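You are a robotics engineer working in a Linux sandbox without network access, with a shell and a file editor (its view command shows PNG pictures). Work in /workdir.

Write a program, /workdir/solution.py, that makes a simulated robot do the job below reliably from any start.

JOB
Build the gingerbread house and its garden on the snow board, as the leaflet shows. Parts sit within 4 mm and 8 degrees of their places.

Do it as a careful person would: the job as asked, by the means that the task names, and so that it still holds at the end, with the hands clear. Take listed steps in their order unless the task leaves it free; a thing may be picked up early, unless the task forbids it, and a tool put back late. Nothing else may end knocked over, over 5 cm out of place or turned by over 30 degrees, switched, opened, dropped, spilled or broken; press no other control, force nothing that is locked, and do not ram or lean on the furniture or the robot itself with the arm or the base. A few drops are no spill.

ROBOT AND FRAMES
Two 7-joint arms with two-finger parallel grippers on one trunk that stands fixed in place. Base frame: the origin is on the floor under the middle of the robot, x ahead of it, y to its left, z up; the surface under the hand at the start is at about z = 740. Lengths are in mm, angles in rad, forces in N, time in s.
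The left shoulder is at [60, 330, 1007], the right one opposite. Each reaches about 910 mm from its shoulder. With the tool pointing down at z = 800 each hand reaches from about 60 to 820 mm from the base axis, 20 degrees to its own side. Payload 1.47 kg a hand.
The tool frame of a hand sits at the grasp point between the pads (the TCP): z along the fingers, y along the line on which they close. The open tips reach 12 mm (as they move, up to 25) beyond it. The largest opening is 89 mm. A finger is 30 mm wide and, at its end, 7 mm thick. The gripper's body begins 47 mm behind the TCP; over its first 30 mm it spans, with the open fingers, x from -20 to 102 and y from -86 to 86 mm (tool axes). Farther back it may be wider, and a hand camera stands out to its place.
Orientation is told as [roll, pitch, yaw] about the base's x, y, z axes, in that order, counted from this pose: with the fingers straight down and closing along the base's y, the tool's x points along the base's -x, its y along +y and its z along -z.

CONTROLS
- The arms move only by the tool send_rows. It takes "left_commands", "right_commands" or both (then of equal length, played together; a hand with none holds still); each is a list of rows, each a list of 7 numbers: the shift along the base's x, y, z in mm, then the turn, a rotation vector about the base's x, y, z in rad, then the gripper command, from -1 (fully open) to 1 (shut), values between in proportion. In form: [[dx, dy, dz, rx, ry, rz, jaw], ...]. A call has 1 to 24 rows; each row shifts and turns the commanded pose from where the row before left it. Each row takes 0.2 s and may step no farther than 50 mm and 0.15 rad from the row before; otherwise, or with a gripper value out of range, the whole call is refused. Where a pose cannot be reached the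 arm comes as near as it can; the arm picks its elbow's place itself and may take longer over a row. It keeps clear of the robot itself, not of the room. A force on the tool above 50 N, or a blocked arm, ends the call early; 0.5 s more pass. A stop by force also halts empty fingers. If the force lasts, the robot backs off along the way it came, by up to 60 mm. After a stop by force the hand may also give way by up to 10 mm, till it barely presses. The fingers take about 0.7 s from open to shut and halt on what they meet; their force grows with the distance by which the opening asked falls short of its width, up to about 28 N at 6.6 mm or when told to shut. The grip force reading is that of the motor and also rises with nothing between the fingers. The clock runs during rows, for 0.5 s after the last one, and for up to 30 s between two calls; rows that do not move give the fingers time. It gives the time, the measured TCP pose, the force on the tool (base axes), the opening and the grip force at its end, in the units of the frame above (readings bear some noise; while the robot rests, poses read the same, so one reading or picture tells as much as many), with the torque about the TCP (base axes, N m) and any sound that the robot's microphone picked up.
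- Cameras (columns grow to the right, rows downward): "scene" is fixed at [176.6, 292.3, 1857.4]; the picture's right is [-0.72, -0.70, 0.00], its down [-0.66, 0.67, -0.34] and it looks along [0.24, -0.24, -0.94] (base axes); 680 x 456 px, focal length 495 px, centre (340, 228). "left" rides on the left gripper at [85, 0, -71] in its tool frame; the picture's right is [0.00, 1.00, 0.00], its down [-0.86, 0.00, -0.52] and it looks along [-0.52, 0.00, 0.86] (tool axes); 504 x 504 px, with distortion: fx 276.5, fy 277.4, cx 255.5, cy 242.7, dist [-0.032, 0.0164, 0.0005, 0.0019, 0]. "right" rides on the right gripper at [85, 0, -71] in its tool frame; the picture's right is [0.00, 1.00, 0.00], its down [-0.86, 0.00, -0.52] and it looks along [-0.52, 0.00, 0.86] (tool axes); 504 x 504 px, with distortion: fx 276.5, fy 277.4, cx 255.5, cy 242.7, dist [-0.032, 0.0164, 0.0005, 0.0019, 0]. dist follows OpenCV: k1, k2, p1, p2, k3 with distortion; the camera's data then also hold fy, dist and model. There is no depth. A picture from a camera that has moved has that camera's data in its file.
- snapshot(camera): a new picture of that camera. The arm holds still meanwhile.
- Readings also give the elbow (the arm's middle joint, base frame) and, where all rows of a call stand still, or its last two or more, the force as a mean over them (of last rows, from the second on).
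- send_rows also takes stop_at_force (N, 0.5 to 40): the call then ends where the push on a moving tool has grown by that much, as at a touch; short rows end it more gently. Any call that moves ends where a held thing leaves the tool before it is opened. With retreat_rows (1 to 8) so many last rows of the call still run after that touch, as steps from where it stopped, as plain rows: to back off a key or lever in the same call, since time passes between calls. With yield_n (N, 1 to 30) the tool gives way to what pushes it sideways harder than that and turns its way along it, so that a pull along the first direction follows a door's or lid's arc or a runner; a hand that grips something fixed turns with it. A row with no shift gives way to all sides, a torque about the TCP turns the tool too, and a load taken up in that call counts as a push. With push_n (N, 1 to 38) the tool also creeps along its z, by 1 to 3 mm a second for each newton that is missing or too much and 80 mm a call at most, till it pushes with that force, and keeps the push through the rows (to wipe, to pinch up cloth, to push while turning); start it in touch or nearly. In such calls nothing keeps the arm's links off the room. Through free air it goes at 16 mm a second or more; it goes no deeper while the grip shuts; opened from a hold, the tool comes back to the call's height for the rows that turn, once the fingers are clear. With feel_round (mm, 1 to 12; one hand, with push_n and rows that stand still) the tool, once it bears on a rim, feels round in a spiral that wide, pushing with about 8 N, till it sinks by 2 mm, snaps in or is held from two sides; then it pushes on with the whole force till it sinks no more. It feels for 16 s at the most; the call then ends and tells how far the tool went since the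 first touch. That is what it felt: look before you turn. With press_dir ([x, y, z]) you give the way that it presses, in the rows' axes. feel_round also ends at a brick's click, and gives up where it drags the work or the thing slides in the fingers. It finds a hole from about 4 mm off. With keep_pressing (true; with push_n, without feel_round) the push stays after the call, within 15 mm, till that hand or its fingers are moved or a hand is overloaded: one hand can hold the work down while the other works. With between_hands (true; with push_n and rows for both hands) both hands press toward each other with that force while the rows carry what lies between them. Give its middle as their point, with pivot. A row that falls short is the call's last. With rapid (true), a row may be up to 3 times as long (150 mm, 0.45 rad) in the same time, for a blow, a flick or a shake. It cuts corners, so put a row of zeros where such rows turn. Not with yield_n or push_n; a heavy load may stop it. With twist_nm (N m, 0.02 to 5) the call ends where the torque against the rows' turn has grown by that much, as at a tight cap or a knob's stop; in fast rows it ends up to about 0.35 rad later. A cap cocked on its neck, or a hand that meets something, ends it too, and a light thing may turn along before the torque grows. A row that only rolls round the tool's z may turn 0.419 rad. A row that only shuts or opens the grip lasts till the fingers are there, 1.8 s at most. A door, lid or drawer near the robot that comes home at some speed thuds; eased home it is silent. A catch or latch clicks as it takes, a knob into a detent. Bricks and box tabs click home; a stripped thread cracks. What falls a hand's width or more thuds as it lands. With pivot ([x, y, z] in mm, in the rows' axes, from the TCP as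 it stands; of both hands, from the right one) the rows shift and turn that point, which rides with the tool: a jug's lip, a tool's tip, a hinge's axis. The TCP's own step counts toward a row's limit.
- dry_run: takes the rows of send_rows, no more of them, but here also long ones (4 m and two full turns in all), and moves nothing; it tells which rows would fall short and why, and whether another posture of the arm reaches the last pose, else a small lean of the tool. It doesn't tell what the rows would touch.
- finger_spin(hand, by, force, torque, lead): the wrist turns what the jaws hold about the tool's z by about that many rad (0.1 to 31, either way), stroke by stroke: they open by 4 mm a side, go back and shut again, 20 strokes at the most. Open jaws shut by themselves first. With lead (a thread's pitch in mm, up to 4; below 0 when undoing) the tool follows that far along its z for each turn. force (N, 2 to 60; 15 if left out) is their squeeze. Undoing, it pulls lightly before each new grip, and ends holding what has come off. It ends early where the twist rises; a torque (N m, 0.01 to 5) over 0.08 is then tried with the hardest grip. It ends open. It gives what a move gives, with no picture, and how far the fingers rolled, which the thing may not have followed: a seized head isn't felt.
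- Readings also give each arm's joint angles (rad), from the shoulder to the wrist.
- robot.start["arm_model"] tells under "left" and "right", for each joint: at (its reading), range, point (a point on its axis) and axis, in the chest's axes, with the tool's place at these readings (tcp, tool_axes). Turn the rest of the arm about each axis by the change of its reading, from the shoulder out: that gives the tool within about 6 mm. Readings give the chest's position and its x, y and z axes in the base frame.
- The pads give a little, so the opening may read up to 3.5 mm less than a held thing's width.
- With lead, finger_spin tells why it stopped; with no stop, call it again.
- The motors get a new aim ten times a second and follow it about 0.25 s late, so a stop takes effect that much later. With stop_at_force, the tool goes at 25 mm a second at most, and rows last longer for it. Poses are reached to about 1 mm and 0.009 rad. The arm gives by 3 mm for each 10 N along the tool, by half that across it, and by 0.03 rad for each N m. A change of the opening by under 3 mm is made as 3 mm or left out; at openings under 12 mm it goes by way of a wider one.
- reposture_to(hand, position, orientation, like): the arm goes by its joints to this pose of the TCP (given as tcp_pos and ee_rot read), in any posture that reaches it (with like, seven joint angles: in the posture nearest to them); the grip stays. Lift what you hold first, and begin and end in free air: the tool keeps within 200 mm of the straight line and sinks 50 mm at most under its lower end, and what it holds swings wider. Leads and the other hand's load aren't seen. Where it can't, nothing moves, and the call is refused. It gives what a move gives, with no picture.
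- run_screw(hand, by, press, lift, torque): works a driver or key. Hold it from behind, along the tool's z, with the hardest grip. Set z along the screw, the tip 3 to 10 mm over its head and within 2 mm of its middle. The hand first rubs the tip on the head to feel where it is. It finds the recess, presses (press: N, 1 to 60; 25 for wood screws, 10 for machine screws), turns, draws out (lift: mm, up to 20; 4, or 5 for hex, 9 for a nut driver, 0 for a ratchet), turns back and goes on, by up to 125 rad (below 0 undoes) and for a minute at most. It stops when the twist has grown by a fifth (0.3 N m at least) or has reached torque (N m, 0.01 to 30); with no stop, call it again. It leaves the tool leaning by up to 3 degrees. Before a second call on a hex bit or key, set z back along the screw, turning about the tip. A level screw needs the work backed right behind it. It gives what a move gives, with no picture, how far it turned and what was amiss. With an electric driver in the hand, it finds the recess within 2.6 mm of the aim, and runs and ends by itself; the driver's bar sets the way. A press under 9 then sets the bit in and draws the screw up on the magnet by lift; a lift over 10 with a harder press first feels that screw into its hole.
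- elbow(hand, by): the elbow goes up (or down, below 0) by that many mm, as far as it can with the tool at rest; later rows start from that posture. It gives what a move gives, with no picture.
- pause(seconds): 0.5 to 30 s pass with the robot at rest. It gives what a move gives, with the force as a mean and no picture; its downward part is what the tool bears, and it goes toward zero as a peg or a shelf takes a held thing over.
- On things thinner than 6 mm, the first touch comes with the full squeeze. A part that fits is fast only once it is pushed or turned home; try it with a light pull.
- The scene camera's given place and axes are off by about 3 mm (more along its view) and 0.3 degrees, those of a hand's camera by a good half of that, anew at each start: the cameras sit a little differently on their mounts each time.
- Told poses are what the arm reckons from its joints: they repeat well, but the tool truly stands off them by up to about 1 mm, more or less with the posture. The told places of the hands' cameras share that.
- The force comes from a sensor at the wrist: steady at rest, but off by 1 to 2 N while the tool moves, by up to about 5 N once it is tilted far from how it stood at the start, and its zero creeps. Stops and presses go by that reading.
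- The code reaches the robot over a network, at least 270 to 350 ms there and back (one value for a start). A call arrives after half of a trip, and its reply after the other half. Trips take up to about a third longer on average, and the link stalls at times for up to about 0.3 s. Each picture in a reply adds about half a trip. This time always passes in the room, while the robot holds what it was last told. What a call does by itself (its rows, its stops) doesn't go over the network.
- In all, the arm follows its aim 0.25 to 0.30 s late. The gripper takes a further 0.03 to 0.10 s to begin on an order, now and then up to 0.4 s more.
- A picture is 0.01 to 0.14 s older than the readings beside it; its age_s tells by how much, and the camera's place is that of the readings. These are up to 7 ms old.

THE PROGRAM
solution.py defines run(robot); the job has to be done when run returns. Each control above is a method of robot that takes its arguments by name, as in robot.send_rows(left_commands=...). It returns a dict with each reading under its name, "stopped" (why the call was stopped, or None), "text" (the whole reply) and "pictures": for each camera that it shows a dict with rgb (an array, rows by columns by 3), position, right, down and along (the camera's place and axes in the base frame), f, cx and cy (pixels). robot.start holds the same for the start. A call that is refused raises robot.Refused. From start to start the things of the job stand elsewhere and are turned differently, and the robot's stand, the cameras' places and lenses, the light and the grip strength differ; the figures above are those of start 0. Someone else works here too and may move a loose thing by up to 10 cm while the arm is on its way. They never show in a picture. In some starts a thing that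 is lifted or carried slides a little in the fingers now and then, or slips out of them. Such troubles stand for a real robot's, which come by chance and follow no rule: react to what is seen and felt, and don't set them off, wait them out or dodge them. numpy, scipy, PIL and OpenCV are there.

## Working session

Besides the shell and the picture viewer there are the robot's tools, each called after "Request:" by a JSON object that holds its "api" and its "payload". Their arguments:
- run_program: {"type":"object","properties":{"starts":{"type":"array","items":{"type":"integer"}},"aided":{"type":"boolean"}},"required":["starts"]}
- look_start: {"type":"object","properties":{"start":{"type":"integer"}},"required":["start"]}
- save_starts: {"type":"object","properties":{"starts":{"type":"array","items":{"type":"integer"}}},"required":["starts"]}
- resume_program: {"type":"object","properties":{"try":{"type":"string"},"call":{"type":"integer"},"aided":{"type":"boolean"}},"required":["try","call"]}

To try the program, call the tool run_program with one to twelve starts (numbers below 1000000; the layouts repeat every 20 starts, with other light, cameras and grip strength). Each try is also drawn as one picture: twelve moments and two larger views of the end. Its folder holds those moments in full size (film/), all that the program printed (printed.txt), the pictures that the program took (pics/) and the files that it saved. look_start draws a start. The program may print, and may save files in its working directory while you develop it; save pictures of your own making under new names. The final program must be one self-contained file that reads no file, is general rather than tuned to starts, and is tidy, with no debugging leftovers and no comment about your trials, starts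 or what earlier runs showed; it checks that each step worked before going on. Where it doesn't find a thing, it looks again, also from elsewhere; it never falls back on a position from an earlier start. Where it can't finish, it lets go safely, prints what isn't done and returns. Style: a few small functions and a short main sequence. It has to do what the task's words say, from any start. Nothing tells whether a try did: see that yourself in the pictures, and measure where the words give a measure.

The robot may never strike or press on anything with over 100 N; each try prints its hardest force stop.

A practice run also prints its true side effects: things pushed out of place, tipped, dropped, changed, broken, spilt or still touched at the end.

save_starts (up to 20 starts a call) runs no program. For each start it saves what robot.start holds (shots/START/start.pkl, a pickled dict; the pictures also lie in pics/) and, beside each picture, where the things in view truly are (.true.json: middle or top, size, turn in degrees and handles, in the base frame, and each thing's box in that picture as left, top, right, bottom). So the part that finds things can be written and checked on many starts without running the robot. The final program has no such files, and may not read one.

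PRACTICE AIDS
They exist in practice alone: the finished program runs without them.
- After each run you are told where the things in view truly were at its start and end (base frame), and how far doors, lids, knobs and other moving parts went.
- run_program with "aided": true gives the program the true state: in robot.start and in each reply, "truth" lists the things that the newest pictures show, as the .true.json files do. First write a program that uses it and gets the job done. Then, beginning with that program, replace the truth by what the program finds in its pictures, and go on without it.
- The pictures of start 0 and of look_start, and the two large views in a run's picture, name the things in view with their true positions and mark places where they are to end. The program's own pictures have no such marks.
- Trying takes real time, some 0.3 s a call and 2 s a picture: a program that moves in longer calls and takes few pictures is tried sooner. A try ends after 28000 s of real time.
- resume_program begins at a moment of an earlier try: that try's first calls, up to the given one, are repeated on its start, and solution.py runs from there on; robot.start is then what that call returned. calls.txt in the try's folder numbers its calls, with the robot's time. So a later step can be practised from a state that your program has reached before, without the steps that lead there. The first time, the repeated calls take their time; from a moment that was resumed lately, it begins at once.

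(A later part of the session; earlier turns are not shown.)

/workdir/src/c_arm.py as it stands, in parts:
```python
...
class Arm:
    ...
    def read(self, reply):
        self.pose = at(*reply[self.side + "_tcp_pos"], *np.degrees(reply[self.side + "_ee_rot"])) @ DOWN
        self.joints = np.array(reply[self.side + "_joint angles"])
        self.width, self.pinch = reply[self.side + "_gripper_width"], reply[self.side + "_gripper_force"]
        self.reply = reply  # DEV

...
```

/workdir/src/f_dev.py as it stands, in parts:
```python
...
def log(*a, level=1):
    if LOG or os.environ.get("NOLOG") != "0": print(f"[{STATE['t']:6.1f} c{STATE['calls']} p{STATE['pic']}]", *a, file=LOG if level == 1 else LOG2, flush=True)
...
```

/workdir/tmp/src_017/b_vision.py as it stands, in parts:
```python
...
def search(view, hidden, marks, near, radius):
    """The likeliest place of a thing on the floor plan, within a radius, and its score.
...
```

```bash
cd /workdir && sed -n 10,100p runs/023_start140/log.txt | cut -c1-170
```

```text
[  21.5 c14 p2] layout 0 {}
[  21.5 c14 p2] == gable
[  21.5 c14 p2]   plan gable: left cost 0.27 grip 0 goal [  0.  68. -12.   0.   0. 180.]
[  65.7 c21 p3]    fit wall rack d [-2.2  2.7 -0.2  0.1 -0.  -0.7] share 0.82 n 719 
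[  65.7 c21 p3]    fit gable d [ 0.   0.5  0.1  0.1  0.1 -0.2] share 0.91 n 150 true: [ 0.5  0.  -0.1] yaw 0 tilt 0/0
[  74.7 c26 p3]    grip 0.8 width 6.3 force 26.5
[  87.9 c32 p4]    fit snow board d [ 1.8  1.6  0.8 -0.2  0.2 -0.1] share 0.99 n 1046 
[  87.9 c32 p4]    hand gable pinch 26.4 width 6.3 true: [ 0.5 -0.2 -1.7] yaw -0 tilt 3/3
[  94.5 c35 p4]    touch (0, -8) at [ 0.1 -8.8 10.9] F [ 0.   0.4 -0.4]
[  95.8 c37 p5]    fit snow board d [ 0.1 -0.1 -0.2 -0.1  0.  -0. ] share 1.00 n 991 
[  95.8 c37 p5]    gauge [ 0.3 -8.6 11.3] true: [  3.   -0.  -13.5] yaw -0 tilt 0/3
[  99.3 c39 p5]    touch [0. 0.] at [-0.1  0.2  3.2] F [ 0.4  0.3 -0.6]
[ 102.3 c41 p5]    touch [ 0. -1.] at [ 0.2 -1.2  2.5] F [-0.1  0.3  1.3]
[ 106.8 c43 p5]    touch [0.   1.25] at [0.7 1.1 0.1] F [ 0.2 -0.3 -0.2]
[ 111.2 c45 p5]    touch [ 0.  -0.5] at [1.  0.1 0.4] F [ 0.2 -0.2 -0.6]
[ 114.5 c47 p5]    touch [0. 2.] at [0.5 2.3 1.7] F [ 0.3  0.1 -0.1]
[ 118.8 c49 p5]    touch [ 0.   -0.75] at [ 0.2 -0.6  0. ] F [-0.1  0.1 -0.7]
[ 122.6 c51 p5]    touch [ 0.   -2.25] at [ 0.6 -1.8  1.1] F [ 0.3  0.3 -0.6]
[ 125.0 c52 p5]    touch [ 0.   -2.25] at [ 0.5 -1.5 -0.3] F [ 0.4  0.3 -0.3]
[ 129.4 c54 p5]    touch [ 0.  -2.5] at [ 0.4 -1.6 -0.4] F [0.4 0.7 0.5]
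[ 134.2 c58 p6]    fit snow board d [0.2 0.2 0.2 0.1 0.  0. ] share 0.99 n 1071 
[ 134.2 c58 p6]    hand gable pinch 15.1 width 6.3 true: [ 3.2  0.  -3.2] yaw -0 tilt 0/3
[ 146.3 c62 p6]    touch (0, -8) at [ 0.4 -7.7  0.2] F [0.1 0.8 0. ]
[ 147.7 c64 p7]    fit snow board d [-0.4 -0.2  0.2 -0.1  0.1 -0. ] share 1.00 n 993 
[ 147.7 c64 p7]    gauge [ 0.8 -7.7  0.2] true: [ 2.6 -0.3 -2.4] yaw -0 tilt 0/3
[ 153.1 c66 p7]    touch [0.   1.25] at [ 0.2  1.6 -0.4] F [ 0.4  0.5 -0.4]
[ 158.7 c68 p7]    touch [0.  0.5] at [ 1.4  1.1 -1.8] F [ 0.7 -0.4  0.1]
[ 163.7 c70 p7]    touch [ 0.   -0.25] at [ 1.1 -0.7 -1.1] F [ 0.1 -0.2  0.5]
[ 167.6 c72 p7]    touch [ 0.  -2.5] at [ 0.4 -2.   0.7] F [ 0.4  0.4 -0.4]
[ 172.0 c74 p7]    touch [0.   0.25] at [0.1 0.7 0.3] F [0.5 0.2 0.3]
[ 176.5 c76 p7]    touch [ 0. -3.] at [ 0.4 -2.8 -0. ] F [0.2 0.5 1.1]
[ 181.2 c78 p7]    touch [0.   2.75] at [ 0.4  2.3 -0.2] F [ 0.1  0.5 -0.7]
[ 185.9 c80 p7]    touch [0.   3.25] at [ 0.1  4.4 -0.1] F [-0.1  0.9  0.5]
[ 190.7 c84 p8]    fit snow board d [ 0.4  0.3 -0.1  0.1 -0.1  0. ] share 0.99 n 1070 
[ 190.7 c84 p8]    hand gable pinch 15.2 width 6.3 true: [ 2.9 -0.3 -2.2] yaw -0 tilt 0/3
[ 203.3 c88 p8]    touch (0, -8) at [ 0.  -7.6 -0.2] F [-0.1  0.5  0.5]
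[ 204.6 c90 p9]    fit snow board d [-0.1 -0.2 -0.1 -0.1  0.  -0. ] share 1.00 n 984 
[ 204.6 c90 p9]    gauge [ 0.2 -7.4 -0.1] true: [ 3.4  0.1 -1.8] yaw -0 tilt 0/3
[ 210.6 c92 p9]    touch [ 0.   -0.25] at [ 0.8  0.2 -1.7] F [ 0.5 -0.2  0. ]
[ 215.8 c94 p9]    touch [ 0.   -0.75] at [ 0.9 -0.5 -1.3] F [ 0.1 -0.2  0.2]
[ 220.0 c96 p9]    touch [0. 3.] at [0.2 3.5 0.7] F [-0.4  0.7  1. ]
[ 224.8 c98 p9]    touch [ 0.   -1.75] at [ 0.7 -1.   0.1] F [0.4 0.5 0.6]
[ 229.2 c100 p9]    touch [0.  1.5] at [ 0.3  1.9 -0.1] F [ 0.2  0.4 -0.3]
[ 234.0 c102 p9]    touch [ 0.   -2.25] at [ 0.2 -1.5 -0.4] F [ 0.2  0.6 -0.3]
[ 237.9 c104 p9]    touch [ 0.   -3.25] at [ 0.7 -3.4  0.2] F [ 0.1  0.4 -0.4]
[ 242.4 c106 p9]    touch [ 0.  -2.5] at [ 0.5 -2.  -0.4] F [0.1 0.3 0.4]
[ 247.2 c110 p10]    fit snow board d [ 0.3 -0.2 -0.1  0.1 -0.   0. ] share 0.99 n 1070 
[ 247.2 c110 p10]    hand gable pinch 15.9 width 6.3 true: [ 2.8  0.4 -2.3] yaw -0 tilt 0/3
[ 259.8 c114 p10]    touch (0, -8) at [-0.5 -8.  -0.1] F [0.  0.4 0.1]
[ 261.1 c116 p11]    fit snow board d [-0.5  0.5 -0.  -0.   0.  -0. ] share 1.00 n 984 
[ 261.1 c116 p11]    gauge [ 0.1 -8.4 -0.1] true: [ 3.   0.4 -1.8] yaw -0 tilt 0/3
[ 267.3 c118 p11]    touch [0.   0.75] at [ 1.2  0.3 -1.9] F [0.3 0.  0. ]
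[ 271.7 c120 p11]    touch [0.   1.25] at [0.2 1.3 0.3] F [ 0.2  0.5 -0.2]
[ 275.8 c122 p11]    touch [0.   2.75] at [ 0.1  2.7 -0.1] F [ 0.2  0.5 -0.4]
[ 280.6 c124 p11]    touch [ 0.  -2.5] at [ 0.4 -2.  -0.2] F [ 0.4  0.1 -0.2]
[ 286.1 c126 p11]    touch [ 0.  -0.5] at [ 1.3 -0.5 -2. ] F [ 0.4 -0.3 -0.3]
[ 290.6 c128 p11]    touch [ 0. -3.] at [ 0.5 -2.5  0.5] F [ 0.2  0.5 -0.2]
[ 295.1 c130 p11]    touch [ 0. -4.] at [ 0.2 -3.7 -0.3] F [ 0.4  0.4 -0.2]
[ 299.8 c132 p11]    touch [0.  3.5] at [ 0.2  3.8 -0. ] F [-0.7  2.1  4.1]
[ 301.6 c133 p11]    FAIL transfer it does not go in 15.1 6.3
[ 314.8 c139 p12]    fit wall rack d [-0.8 -0.  -0.1  0.   0.1  0.1] share 0.87 n 507 
[ 314.8 c139 p12]    hand gable pinch 15.8 width 6.3 true: [ 3.5  0.6 -2.8] yaw 0 tilt 5/3
[ 322.7 c142 p12]    touch (0, -8) at [-0.1 -7.7  7.5] F [0.3 0.7 0.2]
[ 324.2 c143 p12]    touch (0, -8) at [-0.2 -7.6  7.5] F [0.4 0.6 0.7]
[ 325.5 c145 p13]    fit wall rack d [ 0.8 -0.4 -0.  -0.1 -0.   0.1] share 0.87 n 470 
[ 325.5 c145 p13]    gauge [-0.9 -7.4  7.5] true: [ 3.7  0.8 -2.3] yaw 0 tilt 6/3
[ 332.0 c147 p13]    touch [0. 0.] at [ 0.   0.3 -3.6] F [ 0.3  0.5 -0.9]
[ 335.5 c148 p13]    slide [ 8.3 -0.  -3.6] F [ 0.3  0.9 -0.8]
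[ 337.5 c149 p13]    upright [4.7 0.5 7.7 0.2 0.1 0.2] F [ 0.4  0.6 -0.9]
[ 340.2 c150 p13]    push [ 4.3  1.2 -2.5  0.2 -0.2  0.2] F [0.5 0.8 0.5]
[ 344.8 c153 p13]    FAIL it does not go in true: [-1.3 -7.2 21.6] yaw -0 tilt 6/0
[ 349.9 c155 p13] == gable
[ 378.4 c171 p16]    fit wall rack d [ 1.6 -0.8  0.   0.   0.   0.2] share 0.82 n 520 
[ 378.4 c171 p16]    found gable wall rack [604.1 401.  745.8   0.2   0.6 -92.1] 0.34 true: [0.3 0.1 1.9] yaw 0 tilt 0/1
[ 378.4 c171 p16]   plan gable: left cost 0.24 grip 9 goal [  0.  68. -12.   0.   0.   0.]
[ 396.9 c177 p17]    fit wall rack d [ 0.   0.8 -0.4  0.1 -0.  -0.3] share 0.84 n 710 
[ 396.9 c177 p17]    fit gable d [ 0.2  0.1  0.   0.1 -0.   0.1] share 0.74 n 149 true: [-0.2 -0.5  2.2] yaw 0 tilt 0/1
[ 406.0 c182 p17]    grip 0.8 width 6.3 force 26.3
[ 413.9 c187 p18]    fit snow board d [ 0.5 -0.3  0.4  0.  -0.   0.1] share 0.99 n 1047 
[ 413.9 c187 p18]    hand gable pinch 27.1 width 6.3 true: [ 0.1 -0.2  0.9] yaw -0 tilt 2/3
[ 427.1 c191 p18]    touch (0, -8) at [ 0.6 -8.8 -1.6] F [0.1 0.9 0.5]
[ 428.4 c193 p19]    fit snow board d [-0.2  0.1 -0.1 -0.1  0.  -0. ] share 1.00 n 939 
[ 428.4 c193 p19]    gauge [ 0.8 -8.9 -1.4] true: [-0.2  0.3  1.3] yaw -0 tilt 2/3
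[ 435.5 c195 p19]    touch [0. 0.] at [-0.3  0.6 -4.4] F [ 0.4  0.4 -0.7]
[ 438.4 c196 p19]    slide [ 2.6  0.6 -5.1] F [ 0.3  2.  -0.7]
[ 440.5 c197 p19]    upright [-0.8  0.7  7.3  0.1  0.4 -0.2] F [-0.1  1.4 -0.4]
[ 442.2 c198 p19]    push [-0.4  0.8  0.8  0.1  0.2 -0.2] F [0.  0.3 0.3]
[ 448.1 c203 p20]    fit snow board d [ 0.1  0.1  0.  -0.  -0.  -0.1] share 1.00 n 1041 
[ 448.1 c203 p20]    fit gable d [ 1.2  0.1  1.9 -0.2  0.6 -0.1] share 0.98 n 282 true: [-2.7  0.1 -1.2] yaw -0 tilt 0/0
[ 448.1 c203 p20] == gable
[ 448.1 c203 p20]   plan gable: left cost 0.11 grip 0 goal [  0. -22. -12.   0.   0. 180.]
```

```bash
cd /workdir && sed -n 150,232p runs/023_start140/log.txt | cut -c1-170 | grep -v "fit snow"; sed -n 264,300p runs/023_start140/log.txt | cut -c1-170
```

```text
[ 681.4 c316 p34]    touch (0, -8) at [ 0.1 -7.2  1.5] F [0.3 0.2 0.3]
[ 682.8 c317 p34]    touch (0, -8) at [ 0.1 -7.3  1.4] F [ 0.1  0.2 -0.2]
[ 684.1 c319 p35]    gauge [-0.1 -7.8  1.3] true: [ 0.1  3.5 -1.1] yaw -0 tilt 12/11
[ 684.1 c319 p35]    foot [0.  0.2 0. ] 0.49
[ 689.4 c321 p35]    touch [0. 0.] at [ 0.2 -0.3 -1. ] F [0.4 0.4 0.7]
[ 695.3 c323 p35]    touch [0.   0.75] at [-0.1  0.8 -3.2] F [0.  0.2 0.1]
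[ 698.5 c324 p35]    slide [ 4.   0.9 -3.4] F [-0.1  1.5  0.3]
[ 700.9 c325 p35]    upright [ 1.5  0.7  8.2 -0.  -0.1  0.1] F [0.4 0.5 0.2]
[ 702.2 c326 p35]    push [ 1.3  0.7  6.4 -0.  -0.1 -0. ] F [ 0.8  0.  -1.3]
[ 703.5 c327 p35]    push [ 1.3  0.6  6.1 -0.  -0.   0. ] F [-0.5  0.6  0.5]
[ 708.5 c331 p36]    hand door pinch 16.3 width 31.4 true: [-0.3  3.6 -0. ] yaw -0 tilt 13/11
[ 720.9 c335 p36]    touch (0, -8) at [ 0.2 -7.7  0.5] F [0.2 0.2 0.8]
[ 722.1 c337 p37]    gauge [ 0.1 -7.8  0.3] true: [0.5 3.6 0.1] yaw -0 tilt 13/11
[ 722.1 c337 p37]    foot [-0.  -0.4 -0. ] 0.46
[ 729.2 c339 p37]    touch [0.   0.75] at [-0.1  0.9 -4.5] F [-0.1  0.3 -0.2]
[ 732.1 c340 p37]    slide [ 3.9  0.9 -5. ] F [-0.1  0.9  0.3]
[ 734.5 c341 p37]    upright [ 0.8  1.   6.8  0.3 -0.1  0.1] F [0.4 0.2 0.2]
[ 735.8 c342 p37]    push [ 0.7  0.9  5.9  0.3 -0.1  0. ] F [ 0.8  0.  -0.9]
[ 741.0 c346 p38]    hand door pinch 16.4 width 31.4 true: [0.3 3.7 0.5] yaw -0 tilt 13/11
[ 753.9 c350 p38]    touch (0, -8) at [ 0.1 -8.  -0.1] F [-0.4  0.5  0.5]
[ 755.2 c352 p39]    gauge [ 0.5 -7.9 -0.2] true: [0.4 3.8 0.5] yaw -0 tilt 13/11
[ 755.2 c352 p39]    foot [ 0.  -0.2 -0. ] 0.49
[ 761.0 c354 p39]    touch [0.  0.5] at [ 0.4  0.8 -1.1] F [0.1 0.4 0.8]
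[ 765.6 c356 p39]    touch [ 0.   -0.75] at [ 0.8 -0.6 -0.6] F [0.  0.2 0.4]
[ 769.9 c358 p39]    touch [ 0.  -1.5] at [-0.  -1.4 -0. ] F [0.1 0.5 0.2]
[ 776.0 c360 p39]    touch [0.   1.75] at [-0.5  2.  -4.1] F [-0.5  0.2  0. ]
[ 777.4 c361 p39]    slide [-0.5  2.1 -4.2] F [-0.3  0.8  0.2]
[ 778.6 c362 p39]    upright [-2.7  2.1 10.7  0.1 10.1 -0.3] F [-0.2 -0.1  0.7]
[ 779.9 c363 p39]    push [-2.7  2.  10.4  0.  10.3 -0.2] F [-0.1  0.2  0.1]
[ 784.9 c367 p40]    hand door pinch 15.7 width 31.4 true: [-0.2  2.9 -0.7] yaw -1 tilt 14/11
[ 797.1 c371 p40]    touch (0, -8) at [ 0.  -7.6  0.8] F [0.  0.  0.6]
[ 798.4 c373 p41]    gauge [-0.2 -7.5  0.6] true: [-0.1  3.4 -0.7] yaw -0 tilt 14/11
[ 798.4 c373 p41]    foot [ 0.  -0.8 -0. ] 0.53
[ 803.9 c375 p41]    touch [0.   0.25] at [ 0.2  0.3 -1.1] F [-0.3  0.2  0.6]
[ 809.8 c377 p41]    touch [0.  1.5] at [-0.1  1.5 -4.1] F [-0.5  0.5  0.2]
[ 812.5 c378 p41]    slide [ 3.7  2.  -4.1] F [-0.4  1.1  0. ]
[ 814.9 c379 p41]    upright [ 1.1  1.8  8.   0.3  0.1 -0.1] F [0.2 1.5 0.1]
[ 816.2 c380 p41]    push [1.3 1.7 7.6 0.4 0.1 0.1] F [ 0.   0.5 -0.2]
[ 818.3 c381 p41]    FAIL transfer it does not go in 16.4 31.4
[ 826.0 c386 p42]    fit garden rack d [-0.2  0.1 -0.1  0.   0.  -0.1] share 0.83 n 379 
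[ 826.0 c386 p42]    hand door pinch 16.2 width 31.4 true: [ 0.5  3.1 -0.2] yaw 0 tilt 11/12
[ 838.9 c390 p42]    touch (0, -8) at [ 0.1 -7.5 -0.7] F [0.  0.  0.8]
[ 840.2 c392 p43]    fit garden rack d [ 0.3  0.1 -0.  -0.  -0.   0.1] share 0.74 n 181 
[ 840.2 c392 p43]    gauge [-0.2 -7.6 -0.7] true: [-0.1  3.6 -0.2] yaw 0 tilt 11/12
[ 845.6 c394 p43]    touch [0. 0.] at [-0.2  0.4 -0.5] F [0.1 0.7 0.7]
[ 849.8 c396 p43]    touch [ 0.   -0.75] at [ 0.4 -0.6 -0.3] F [0.2 0.1 0.7]
[ 855.9 c398 p43]    touch [0.  1.5] at [ 0.3  1.8 -4.3] F [0.  0.1 0.2]
[ 859.4 c399 p43]    slide [-7.6  1.6 -4.1] F [-0.2 -1.1  0.7]
[ 861.6 c400 p43]    upright [-5.4  2.   6.3 -0.  -0.   0.3] F [0.5 0.  0.2]
[ 863.7 c401 p43]    push [-4.4  1.7  1.2  0.2  0.   0.5] F [0.1 0.  0.1]
[ 868.2 c404 p43]    FAIL it does not go in true: [ 1.4 -4.1 12.6] yaw -0 tilt 11/6
[ 873.1 c406 p43] == door
[ 903.0 c424 p46]    fit garden rack d [-4.2  2.7 -0.   0.   0.1 -0.7] share 0.84 n 529 
[ 903.0 c424 p46]    found door garden rack [ 467.  -130.3  746.6    1.5    0.1  -91.2] 0.30 true: [-0.3 -2.2  0.5] yaw 1 tilt 0/2
[ 903.0 c424 p46]   plan door: right cost 0.93 grip 0 goal [  0. -35. -12.   0.   0. 180.]
[ 917.2 c429 p47]    fit garden rack d [-0.2 -1.7  0.3  0.2 -0.1  0.5] share 0.73 n 423 
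[ 917.2 c429 p47]    fit door d [ 0.   0.2 -0.3 -0.9 -0.  -0. ] share 0.95 n 76 true: [-0.2 -0.7  0.5] yaw 1 tilt 0/1
[ 926.3 c434 p47]    grip 0.8 width 31.4 force 15.9
[ 939.4 c440 p48]    hand door pinch 16.5 width 31.4 true: [-0.5  0.3  0. ] yaw -0 tilt 10/11
[ 952.3 c444 p48]    touch (0, -8) at [-0.7 -7.3 -1. ] F [ 0.5 -0.4  0.3]
[ 953.6 c446 p49]    gauge [-0.7 -7.3 -0.8] true: [-0.5 -0.2  0.5] yaw 0 tilt 11/11
[ 953.6 c446 p49]    foot [ 0.  -0.4 -0. ] 0.47
[ 960.1 c448 p49]    touch [0. 0.] at [ 0.2 -0.3 -4.5] F [ 0.3 -0.5 -0.4]
[ 962.9 c449 p49]    slide [ 3.5  0.2 -4. ] F [-0.2  0.5 -0.4]
[ 965.1 c450 p49]    upright [-1.1  0.2  7.9  0.1 -0.1  0.1] F [-0.5  1.1 -0.8]
[ 967.0 c451 p49]    push [-1.1 -0.1  0.2 -0.1 -0.   0.1] F [ 0.1  0.  -0.1]
[ 972.8 c456 p50]    fit door d [-0.3  1.2 -0.8 -2.4 -0.7  0.2] share 0.82 n 76 true: [-0.3 -2.8  0.9] yaw -1 tilt 0/2
[ 972.8 c456 p50] == roof panel
[ 972.8 c456 p50]   plan roof panel: left cost 0.57 grip 2 goal [33.6 23.  88.9 45.   0.  90. ]
[ 989.7 c464 p51]    fit roof panel d [ 1.1  1.1 -0.   0.  -0.1 -0.4] share 0.80 n 302 true: [-0.3 -0.3 -0.2] yaw -0 tilt 0/0
[ 998.6 c469 p51]    grip 0.8 width 17.8 force 4.0
[1001.1 c471 p51]    grip 1.5 width 17.0 force 4.7
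[1100.8 c523 p57]    push [-0.2  0.2  1.5  0.2 -0.5  0.3] F [0.1 0.9 0.5]
[1102.2 c524 p57]    push [-0.4  0.   1.3  0.2 -0.5  0.3] F [ 0.4  0.7 -0.3]
[1108.0 c529 p58]    fit snow board d [ 0.1 -0.  -0.1 -0.   0.   0. ] share 0.97 n 553 
[1108.0 c529 p58]    fit roof panel d [-0.9 -2.8  0.8  0.5 -0.6  0.3] share 0.95 n 104 true: [0.5 0.6 0.6] yaw -0 tilt 45/46
[1108.0 c529 p58] == candy stick
[1108.0 c529 p58]   plan candy stick: left cost 0.12 grip 1 goal [  0.  23. 131.   0.   0.  90.]
[1119.8 c535 p59]    fit candy stick d [ 0.9 -1.7 -0.   0.  -0.  -0. ] share 0.89 n 234 true: -
[1129.0 c540 p59]    grip 0.8 width 11.8 force 11.2
[1133.1 c543 p59]    STOP send_rows stopped in row 4 (left hand): the held thing left the tool; the commanded pose is now the measured one
[1133.1 c543 p59]    FAIL transfer stopped in row 4 (left hand): the held thing left the tool; the commanded pose is now the measured one 0.1 8.9
[1133.1 c543 p59]    FAIL stopped in row 4 (left hand): the held thing left the tool; the commanded pose is now the measured one true: -
[1138.0 c545 p59] == candy stick
[1163.9 c560 p62]    fit snow board d [ 1.4 -2.4 -0.  -0.1 -0.1 -0.1] share 0.78 n 904 
[1163.9 c560 p62]    found candy stick None [ 592.4  169.4  763.3   -0.     0.  -107.1] 0.41 true: -
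[1163.9 c560 p62]   plan candy stick: left cost 0.11 grip 0 goal [  0.  23. 131.   0.   0. -90.]
[1178.0 c565 p63]    fit candy stick d [-0.5 -1.9 -0.  -0.  -0.   0. ] share 0.79 n 243 true: -
[1187.0 c570 p63]    grip 0.8 width 8.9 force 0.1
[1189.5 c572 p63]    grip 1.5 width 8.1 force 0.5
[1192.0 c574 p63]    grip 2.2 width 8.5 force 0.0
[1192.0 c574 p63]    FAIL transfer the fingers missed it 0.0 8.5
[1192.0 c574 p63]    FAIL the fingers missed it true: -
[1196.9 c576 p63] == candy stick
[1226.4 c592 p66]    fit snow board d [-1.6 -1.6  0.2 -0.1  0.1  0. ] share 0.96 n 630 
[1226.4 c592 p66]    found candy stick None [590.3 169.3 763.9   0.   -0.   72.5] 0.43 true: -
[1226.4 c592 p66]   plan candy stick: left cost 0.27 grip 5 goal [  0.  23. 131. -10.   0.  90.]
[1239.2 c597 p67]    fit candy stick d [ 1.2 -1.  -0.  -0.  -0.   0.1] share 0.80 n 280 true: -
[1248.3 c602 p67]    grip 0.8 width 9.6 force 0.1
[1250.8 c604 p67]    grip 1.5 width 9.6 force 0.0
[1253.3 c606 p67]    grip 2.2 width 7.8 force 0.3
[1253.3 c606 p67]    FAIL transfer the fingers missed it 0.3 7.8
[1253.3 c606 p67]    FAIL the fingers missed it true: -
[1258.2 c608 p67] == candy stick
[1286.3 c624 p70]    fit snow board d [ 1.4  0.6  0.2 -0.  -0.1  0.1] share 1.00 n 562 
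[1286.3 c624 p70]    found candy stick None [588.3 170.9 762.6  -0.    0.   72.5] 0.43 true: -
[1286.3 c624 p70]   plan candy stick: left cost 0.61 grip 1 goal [  0.  23. 131.   0.   0.  90.]
[1299.5 c629 p71]    fit candy stick d [-0.  -2.6 -0.  -0.  -0.  -0. ] share 0.80 n 297 true: -
[1308.5 c634 p71]    grip 0.8 width 10.0 force 0.2
```

```bash
cd /workdir && sed -n 104,117p runs/023_start142/log.txt | cut -c1-170; echo; sed -n 172,243p runs/023_start144/log.txt | cut -c1-170 | grep -v "fit snow"; echo; sed -n 140,150p runs/023_start140/log.txt | cut -c1-170
```

```text
[ 431.7 c197 p25]    foot [0. 0. 0.] 0.37
[ 437.4 c199 p25]    touch [0. 1.] at [ 0.3  1.1 -1.1] F [-1.   0.1 -0.4]
[ 442.1 c201 p25]    touch [ 0.  -1.5] at [-0.  -1.1 -0.6] F [-1.1  0.2 -0.1]
[ 446.5 c203 p25]    touch [0. 0.] at [ 0.2 -0.2  0. ] F [-1.1 -0.1 -0.9]
[ 451.3 c205 p25]    touch [0. 2.] at [-0.3  2.  -1.4] F [-1.  -0.1 -1.1]
[ 455.6 c207 p25]    touch [ 0. -2.] at [ 0.2 -1.5  0.4] F [-1.3 -0.1 -0.7]
[ 459.8 c209 p25]    touch [ 0.  -2.5] at [ 0.2 -2.2  0.4] F [-1.2 -0.1 -0.4]
[ 464.6 c211 p25]    touch [0.  0.5] at [ 0.1  1.  -1. ] F [-1.2  0.3 -0.2]
[ 468.9 c213 p25]    touch [0. 3.] at [-0.2  2.9  0.4] F [-1.9  0.2 -0.1]
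[ 473.7 c217 p26]    fit snow board d [0.  0.2 0.2 0.1 0.  0.1] share 1.00 n 885 
[ 473.7 c217 p26]    hand door pinch 15.9 width 31.7 true: [-0.   4.1  0.4] yaw 0 tilt 14/11
[ 475.9 c218 p26]    STOP send_rows stopped in row 3 (left hand): the held thing left the tool; the commanded pose is now the measured one
[ 475.9 c218 p26]    FAIL transfer stopped in row 3 (left hand): the held thing left the tool; the commanded pose is now the measured one 0.0 26.5
[ 475.9 c218 p26]    FAIL stopped in row 3 (left hand): the held thing left the tool; the commanded pose is now the measured one true: [-6.1  3.2 35.6] yaw 0 tilt 14/11

[ 973.4 c403 p44]    touch (0, -8) at [ 0.5 -7.9 -0. ] F [-0.1 -0.1  0.8]
[ 974.8 c405 p45]    gauge [ 0.8 -8.3 -0. ] true: [0.  4.4 0.4] yaw -1 tilt 13/11
[ 974.8 c405 p45]    foot [-0.   0.2  0. ] 0.47
[ 981.9 c407 p45]    touch [0. 0.] at [ 0.1  0.6 -5.1] F [-0.3  0.   0. ]
[ 984.9 c408 p45]    slide [ 3.7  0.5 -5.5] F [-0.3  1.   0.1]
[ 987.4 c409 p45]    upright [ 0.9  1.   7.   0.4 -0.4  0. ] F [-0.7 -0.4  0.1]
[ 988.7 c410 p45]    push [ 0.9  0.7  5.9  0.5 -0.3  0.1] F [-0.4 -0.5 -1. ]
[ 990.0 c411 p45]    push [ 0.9  0.6  5.6  0.5 -0.3  0.1] F [-0.1  0.3 -0.2]
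[ 995.4 c415 p46]    hand door pinch 6.9 width 28.1 true: [  0.4   0.4 -21.2] yaw 0 tilt 10/11
[ 997.3 c416 p46]    STOP send_rows stopped in row 3 (left hand): the held thing left the tool; the commanded pose is now the measured one
[ 997.3 c416 p46]    FAIL transfer stopped in row 3 (left hand): the held thing left the tool; the commanded pose is now the measured one 0.1 25.0
[ 997.3 c416 p46]    FAIL stopped in row 3 (left hand): the held thing left the tool; the commanded pose is now the measured one true: [-6.7  0.7 13.6] yaw 1 tilt 10/11
[1002.2 c418 p46] == door
[1027.8 c434 p49]    found door None [429.8  99.4 759.6  -2.1   1.2 -83.1] 0.16 true: [1.5 4.8 0.7] yaw 1 tilt 9/2
[1027.8 c434 p49]   plan door: left cost 2.04 grip 4 goal [  0. -35. -12.   0.   0.   0.]
[1047.1 c440 p50]    fit door d [ 0.8  0.7 -0.1 -0.8  0.5 -1.4] share 0.89 n 107 true: [0.3 3.8 0.8] yaw 3 tilt 9/3
[1056.3 c445 p50]    grip 0.8 width 31.6 force 13.5
[1059.3 c447 p50]    grip 1.5 width 31.6 force 16.4
[1064.4 c451 p51]    hand door pinch 16.3 width 31.6 true: [-0.5  5.4 -0.6] yaw 3 tilt 13/11
[1076.8 c455 p51]    touch (0, -8) at [ 0.2 -7.9  0.9] F [-0.8 -0.3  0.2]
[1078.2 c457 p52]    gauge [ 0.1 -8.1  0.9] true: [ 0.1  4.8 -0.3] yaw 2 tilt 13/10
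[1078.2 c457 p52]    foot [-0.   0.6  0. ] 0.22
[1083.5 c459 p52]    touch [0. 0.] at [ 0.5 -0.2  0.3] F [-0.4  0.3  0.3]
[1088.0 c461 p52]    touch [0. 1.] at [0.2 0.6 0.1] F [-0.4 -0.3  0.2]
[1093.0 c463 p52]    touch [ 0.   -1.25] at [ 0.6 -0.7 -2.1] F [-0.2 -0.4 -0.3]
[1098.0 c465 p52]    touch [0.  1.5] at [ 0.   1.6 -0.1] F [-0.2 -0.4  0.9]
[1102.9 c467 p52]    touch [ 0.   -1.75] at [ 0.2 -1.3 -0.2] F [-0.4 -0.3  0.6]
[1107.3 c469 p52]    touch [ 0.   -2.25] at [ 0.4 -2.6 -0. ] F [-0.2 -0.5  0.1]
[1111.6 c471 p52]    touch [0.  2.5] at [0.1 3.1 0.4] F [-1.7  0.1  3.9]
[1116.0 c473 p52]    touch [0. 1.] at [0.3 0.9 0. ] F [-0.5 -0.1  0.3]
[1120.9 c477 p53]    hand door pinch 16.1 width 31.6 true: [-0.4  4.6  0.3] yaw 2 tilt 14/11
[1133.5 c481 p53]    touch (0, -8) at [-0.4 -7.1 -0.2] F [-0.5 -0.3 -0.1]
[1134.8 c483 p54]    gauge [-0.5 -7.2 -0.1] true: [0.4 4.7 0.6] yaw 2 tilt 14/11
[1134.8 c483 p54]    foot [ 0.  -0.4 -0. ] 0.30
[1141.2 c485 p54]    touch [ 0.   -0.25] at [ 0.2  0.  -2.6] F [-0.6 -0.3 -0.2]
[1142.8 c486 p54]    slide [ 1.1 -0.1 -2.7] F [-0.9 -0.4  0.1]
[1145.2 c487 p54]    upright [-1.2  0.8 11.   0.4 -0.1 -0.6] F [ 0.5 -2.3  0.1]
[1146.7 c488 p54]    push [-1.1  1.1 11.1  0.7 -0.3 -0.6] F [ 0.2 -1.6 -0.1]
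[1151.6 c492 p55]    hand door pinch 15.9 width 31.6 true: [0.3 4.5 0.5] yaw 1 tilt 14/11
[1164.2 c496 p55]    touch (0, -8) at [ 0.9 -7.3 -0. ] F [-0.3 -0.7  0.1]
[1165.6 c498 p56]    gauge [ 0.4 -7.5  0. ] true: [-0.5  4.8  0.5] yaw 1 tilt 14/10
[1165.6 c498 p56]    foot [ 0. -1. -0.] 0.38
[1171.8 c500 p56]    touch [ 0.   -0.25] at [-0.4 -0.1 -2.9] F [-0.5 -0.3 -0.2]
[1173.5 c501 p56]    slide [ 0.  -0.2 -2.9] F [-0.3 -0.7 -0.3]
[1176.1 c502 p56]    upright [-2.9  0.3 11.5  0.5  1.3 -0.2] F [-0.4 -0.1  1.5]
[1177.4 c503 p56]    push [-2.2  0.3 11.3  0.6  1.2 -0.4] F [ 0.8 -0.9  0.3]
[1182.5 c507 p57]    hand door pinch 16.1 width 31.6 true: [-0.6  4.5  1.2] yaw 1 tilt 14/11
[1195.9 c511 p57]    touch (0, -8) at [ 0.9 -7.6 -0.3] F [-0.4  0.1  0.1]
[1197.3 c513 p58]    gauge [ 0.9 -8.1 -0.2] true: [-0.   4.3  0.7] yaw 1 tilt 15/11
[1197.3 c513 p58]    foot [ 0.  -1.4 -0. ] 0.33
[1202.9 c515 p58]    touch [0. 0.] at [-0.   0.4 -0.2] F [-0.2 -0.8  0.1]
[1208.7 c517 p58]    touch [ 0.   -0.75] at [-0.4 -0.5 -2.7] F [-0.1 -0.4 -0.3]
[1210.6 c518 p58]    slide [ 1.1 -0.5 -2.9] F [-0.4  0.3  0. ]
[1213.1 c519 p58]    upright [-0.4  0.3 10.1  0.7 -0.2 -0.7] F [-1.  -1.9  2. ]
[1214.5 c520 p58]    push [ 0.2  1.   8.1  0.8 -0.3 -1. ] F [ 1.1 -2.1 -1.2]
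[1215.9 c521 p58]    push [ 0.5  0.6  7.2  0.8 -0.3 -1.1] F [ 0.  -1.5 -1.4]
[1218.0 c522 p58]    FAIL transfer it does not go in 16.4 31.6
[1219.8 c523 p58]    FAIL it does not go in true: [  3.1  -4.8 -26.8] yaw 2 tilt 15/1
[1228.3 c526 p58] == door
[1252.3 c541 p61]    found door None [542.7  74.4 766.8  33.3  73.3 127.7] 0.13 true: [ 11.6 106.2  -7.1] yaw -32 tilt 0/76

[ 632.4 c291 p31]    push [ 0.6 -0.3  0.2 -0.4 -0.6 -0.2] F [-0.2  0.7  0.8]
[ 638.3 c296 p32]    fit snow board d [-0.1 -0.4  0.   0.1 -0.  -0.1] share 0.90 n 798 
[ 638.3 c296 p32]    fit side wall d [-1.2 -0.4 -0.3 -0.1 -1.4 -0.5] share 0.89 n 110 true: [2.  0.2 0.6] yaw 0 tilt 0/1
[ 638.3 c296 p32] == door
[ 638.3 c296 p32]   plan door: left cost 1.11 grip 3 goal [  0. -35. -12.   0.   0.   0.]
[ 652.0 c302 p33]    fit garden rack d [ 0.7  1.  -0.6 -0.1 -0.  -0.2] share 0.77 n 447 
[ 652.0 c302 p33]    fit door d [ 0.3  0.1 -0.1  6.1  0.1  0. ] share 0.63 n 76 true: [ 0.1  4.3 -0.2] yaw 0 tilt 0/6
[ 661.2 c307 p33]    grip 0.8 width 31.4 force 15.2
[ 669.7 c312 p34]    fit snow board d [-0.5 -2.1 -0.5 -0.3  0.   0.1] share 1.00 n 922 
[ 669.7 c312 p34]    hand door pinch 15.9 width 31.4 true: [ 0.7  3.8 -0.8] yaw -0 tilt 12/11
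[ 681.4 c316 p34]    touch (0, -8) at [ 0.1 -7.2  1.5] F [0.3 0.2 0.3]
```

```bash
cd /workdir && cat mv.py; python3 mv.py 4 400 023_start142:26 023_start142:27 023_start142:28 023_start142:29 023_start144:46 023_start144:47 023_start144:48 023_start144:49 023_start144:59 023_start144:60 023_start144:61 023_start140:60
```

```text
# python3 mv.py cols size run:pic run:pic ...
from dev import *
cols,size=int(sys.argv[1]),int(sys.argv[2]); ims=[]
for a in sys.argv[3:]:
    d,k=a.split(':'); d=glob.glob(f'runs/{d}*')[0] if '/' not in d else d
    p=load(pics(d)[int(k)-1]); im=up(p['rgb']) if p['rgb'].shape[0]==504 else p['rgb'][:,112:568].copy()
    im=cv2.resize(im,(size,size),interpolation=cv2.INTER_CUBIC); cv2.putText(im,a,(5,20),0,.6,(255,0,0),2); ims.append(im)
tile(ims,cols)
```

View /workdir/tmp/a.png

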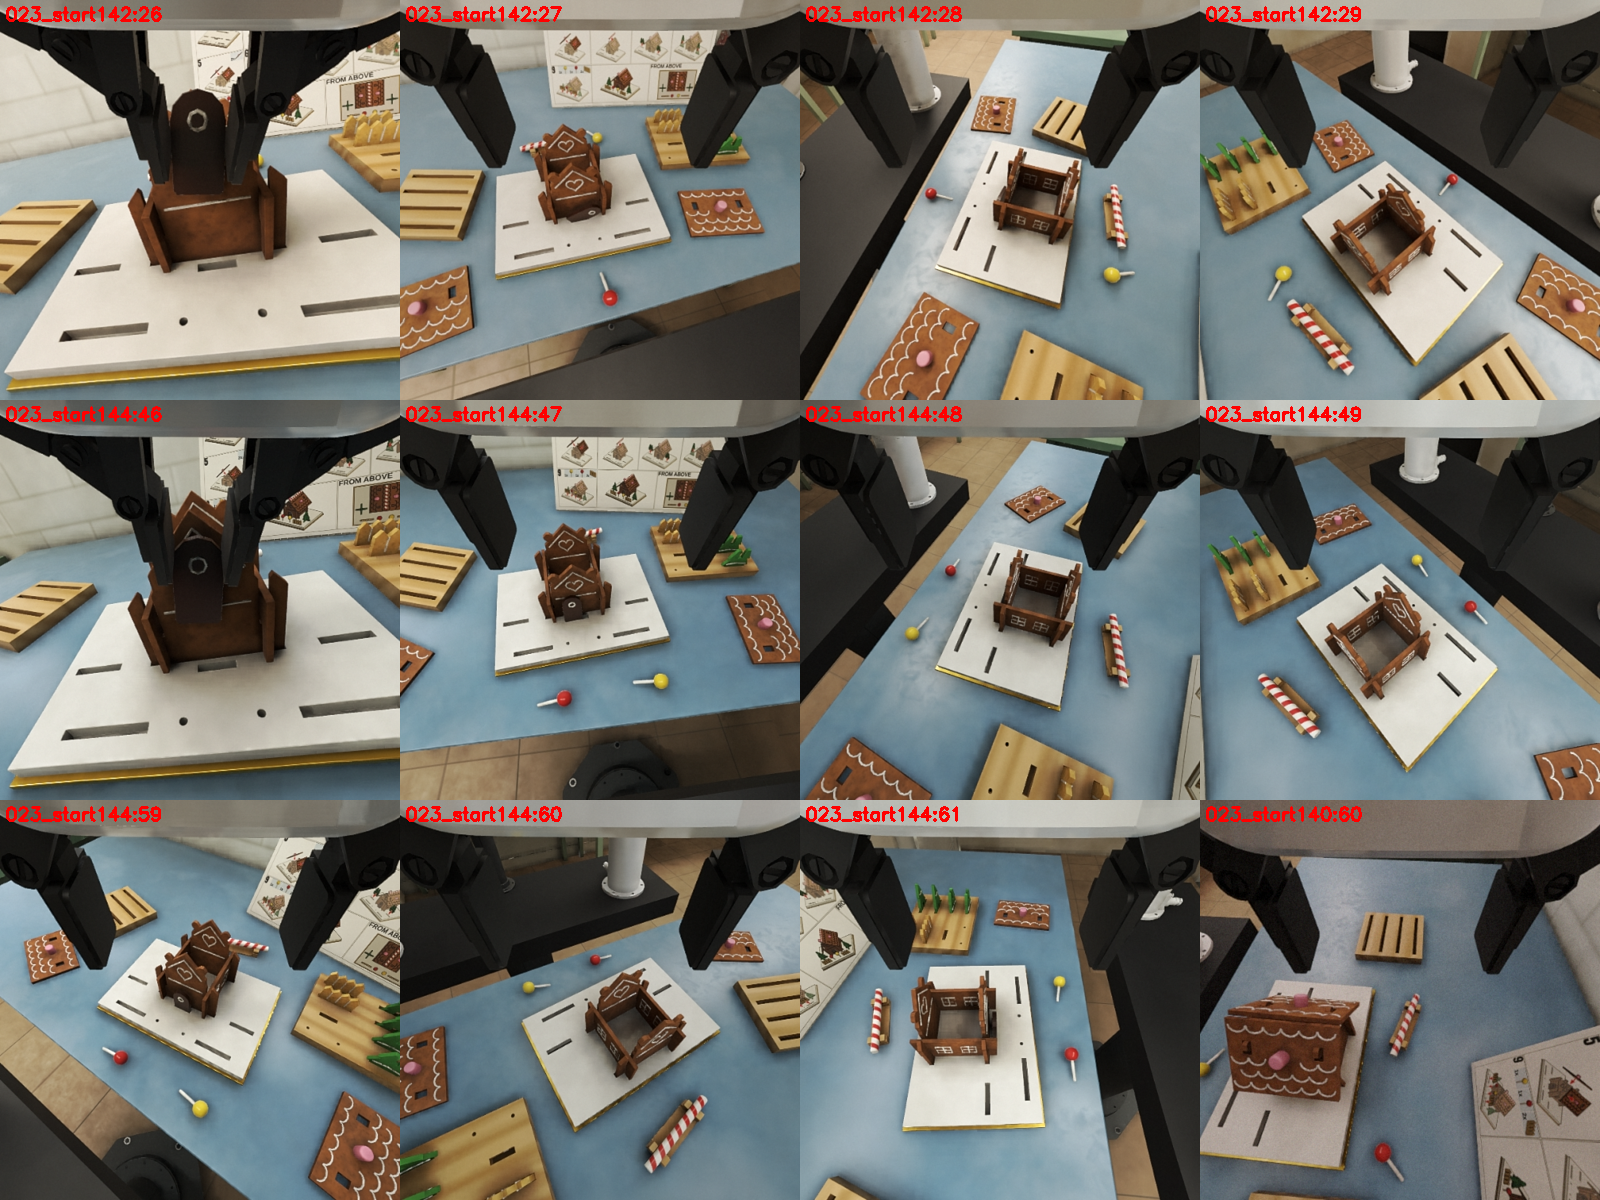

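```bash
cd /workdir && cat > t34.py <<'EOF'
import glob,re,collections
for run in ('021','022','023'):
    c=collections.Counter()
    for f in sorted(glob.glob(f'runs/{run}_*/log.txt')):
        L=open(f).read().split('\n')
        for i,l in enumerate(L):
            m=re.search(r'fit (gable|side wall|door|lower tree|upper tree|fence) d \[(.*?)\] share (\S+).*true: \[(.*?)\].*tilt (\d+)/(\d+)',l)
            if m and ' rack d' in L[i-1] and int(m[5])<10:
                t,e=int(m[5]),int(m[6]); c[m[1],'lean' if t>2 else 'up','lean' if e>2 else 'up']+=1
                if (t>2)!=(e>2): print(f[5:17],l[:150])
    print(run,sorted(c.items()))
EOF
python3 t34.py
```

```text
021_start118 [ 325.2 c148 p19]    fit door d [ 0.3  0.1 -0.1  6.1  0.1  0. ] share 0.72 n 75 true: [-0.5  3.7  0.1] yaw -0 tilt 0/6
021 [(('door', 'up', 'lean'), 1), (('door', 'up', 'up'), 8), (('fence', 'up', 'up'), 14), (('gable', 'lean', 'lean'), 1), (('gable', 'up', 'up'), 19), (('lower tree', 'up', 'up'), 15), (('side wall', 'up', 'up'), 16), (('upper tree', 'up', 'up'), 13)]
022_start124 [ 607.7 c230 p34]    fit side wall d [-0.1 -0.2  0.   0.4 -0.  -0.5] share 0.76 n 121 true: [0.  0.6 6.2] yaw 0 tilt 6/1
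022_start131 [  56.8 c19 p3]    fit door d [ 0.   0.1 -0.1  5.8  0.   0. ] share 0.89 n 72 true: [0.4 2.4 0.3] yaw 0 tilt 0/6
022 [(('door', 'up', 'lean'), 1), (('door', 'up', 'up'), 5), (('fence', 'lean', 'lean'), 1), (('fence', 'up', 'up'), 9), (('gable', 'lean', 'lean'), 2), (('gable', 'up', 'up'), 14), (('lower tree', 'up', 'up'), 13), (('side wall', 'lean', 'up'), 1), (('side wall', 'up', 'up'), 9), (('upper tree', 'up', 'up'), 11)]
023_start140 [ 652.0 c302 p33]    fit door d [ 0.3  0.1 -0.1  6.1  0.1  0. ] share 0.63 n 76 true: [ 0.1  4.3 -0.2] yaw 0 tilt 0/6
023_start142 [ 323.4 c146 p19]    fit door d [ 0.4  0.  -0.1  6.4  0.1 -0. ] share 0.60 n 73 true: [-1.2  4.7  0.5] yaw -0 tilt 0/6
023_start144 [ 902.5 c369 p41]    fit door d [ 0.1  0.1 -0.1  5.9 -0.   0. ] share 0.79 n 72 true: [0.2 3.3 0.7] yaw 0 tilt 0/6
023_start157 [ 317.6 c145 p20]    fit door d [ 0.3  0.1 -0.1  5.7  0.   0. ] share 0.81 n 70 true: [0.  3.5 0.9] yaw -0 tilt 0/6
023 [(('door', 'up', 'lean'), 4), (('door', 'up', 'up'), 9), (('fence', 'up', 'up'), 18), (('gable', 'lean', 'lean'), 1), (('gable', 'up', 'up'), 24), (('lower tree', 'up', 'up'), 18), (('side wall', 'up', 'up'), 24), (('upper tree', 'up', 'up'), 18)]
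```

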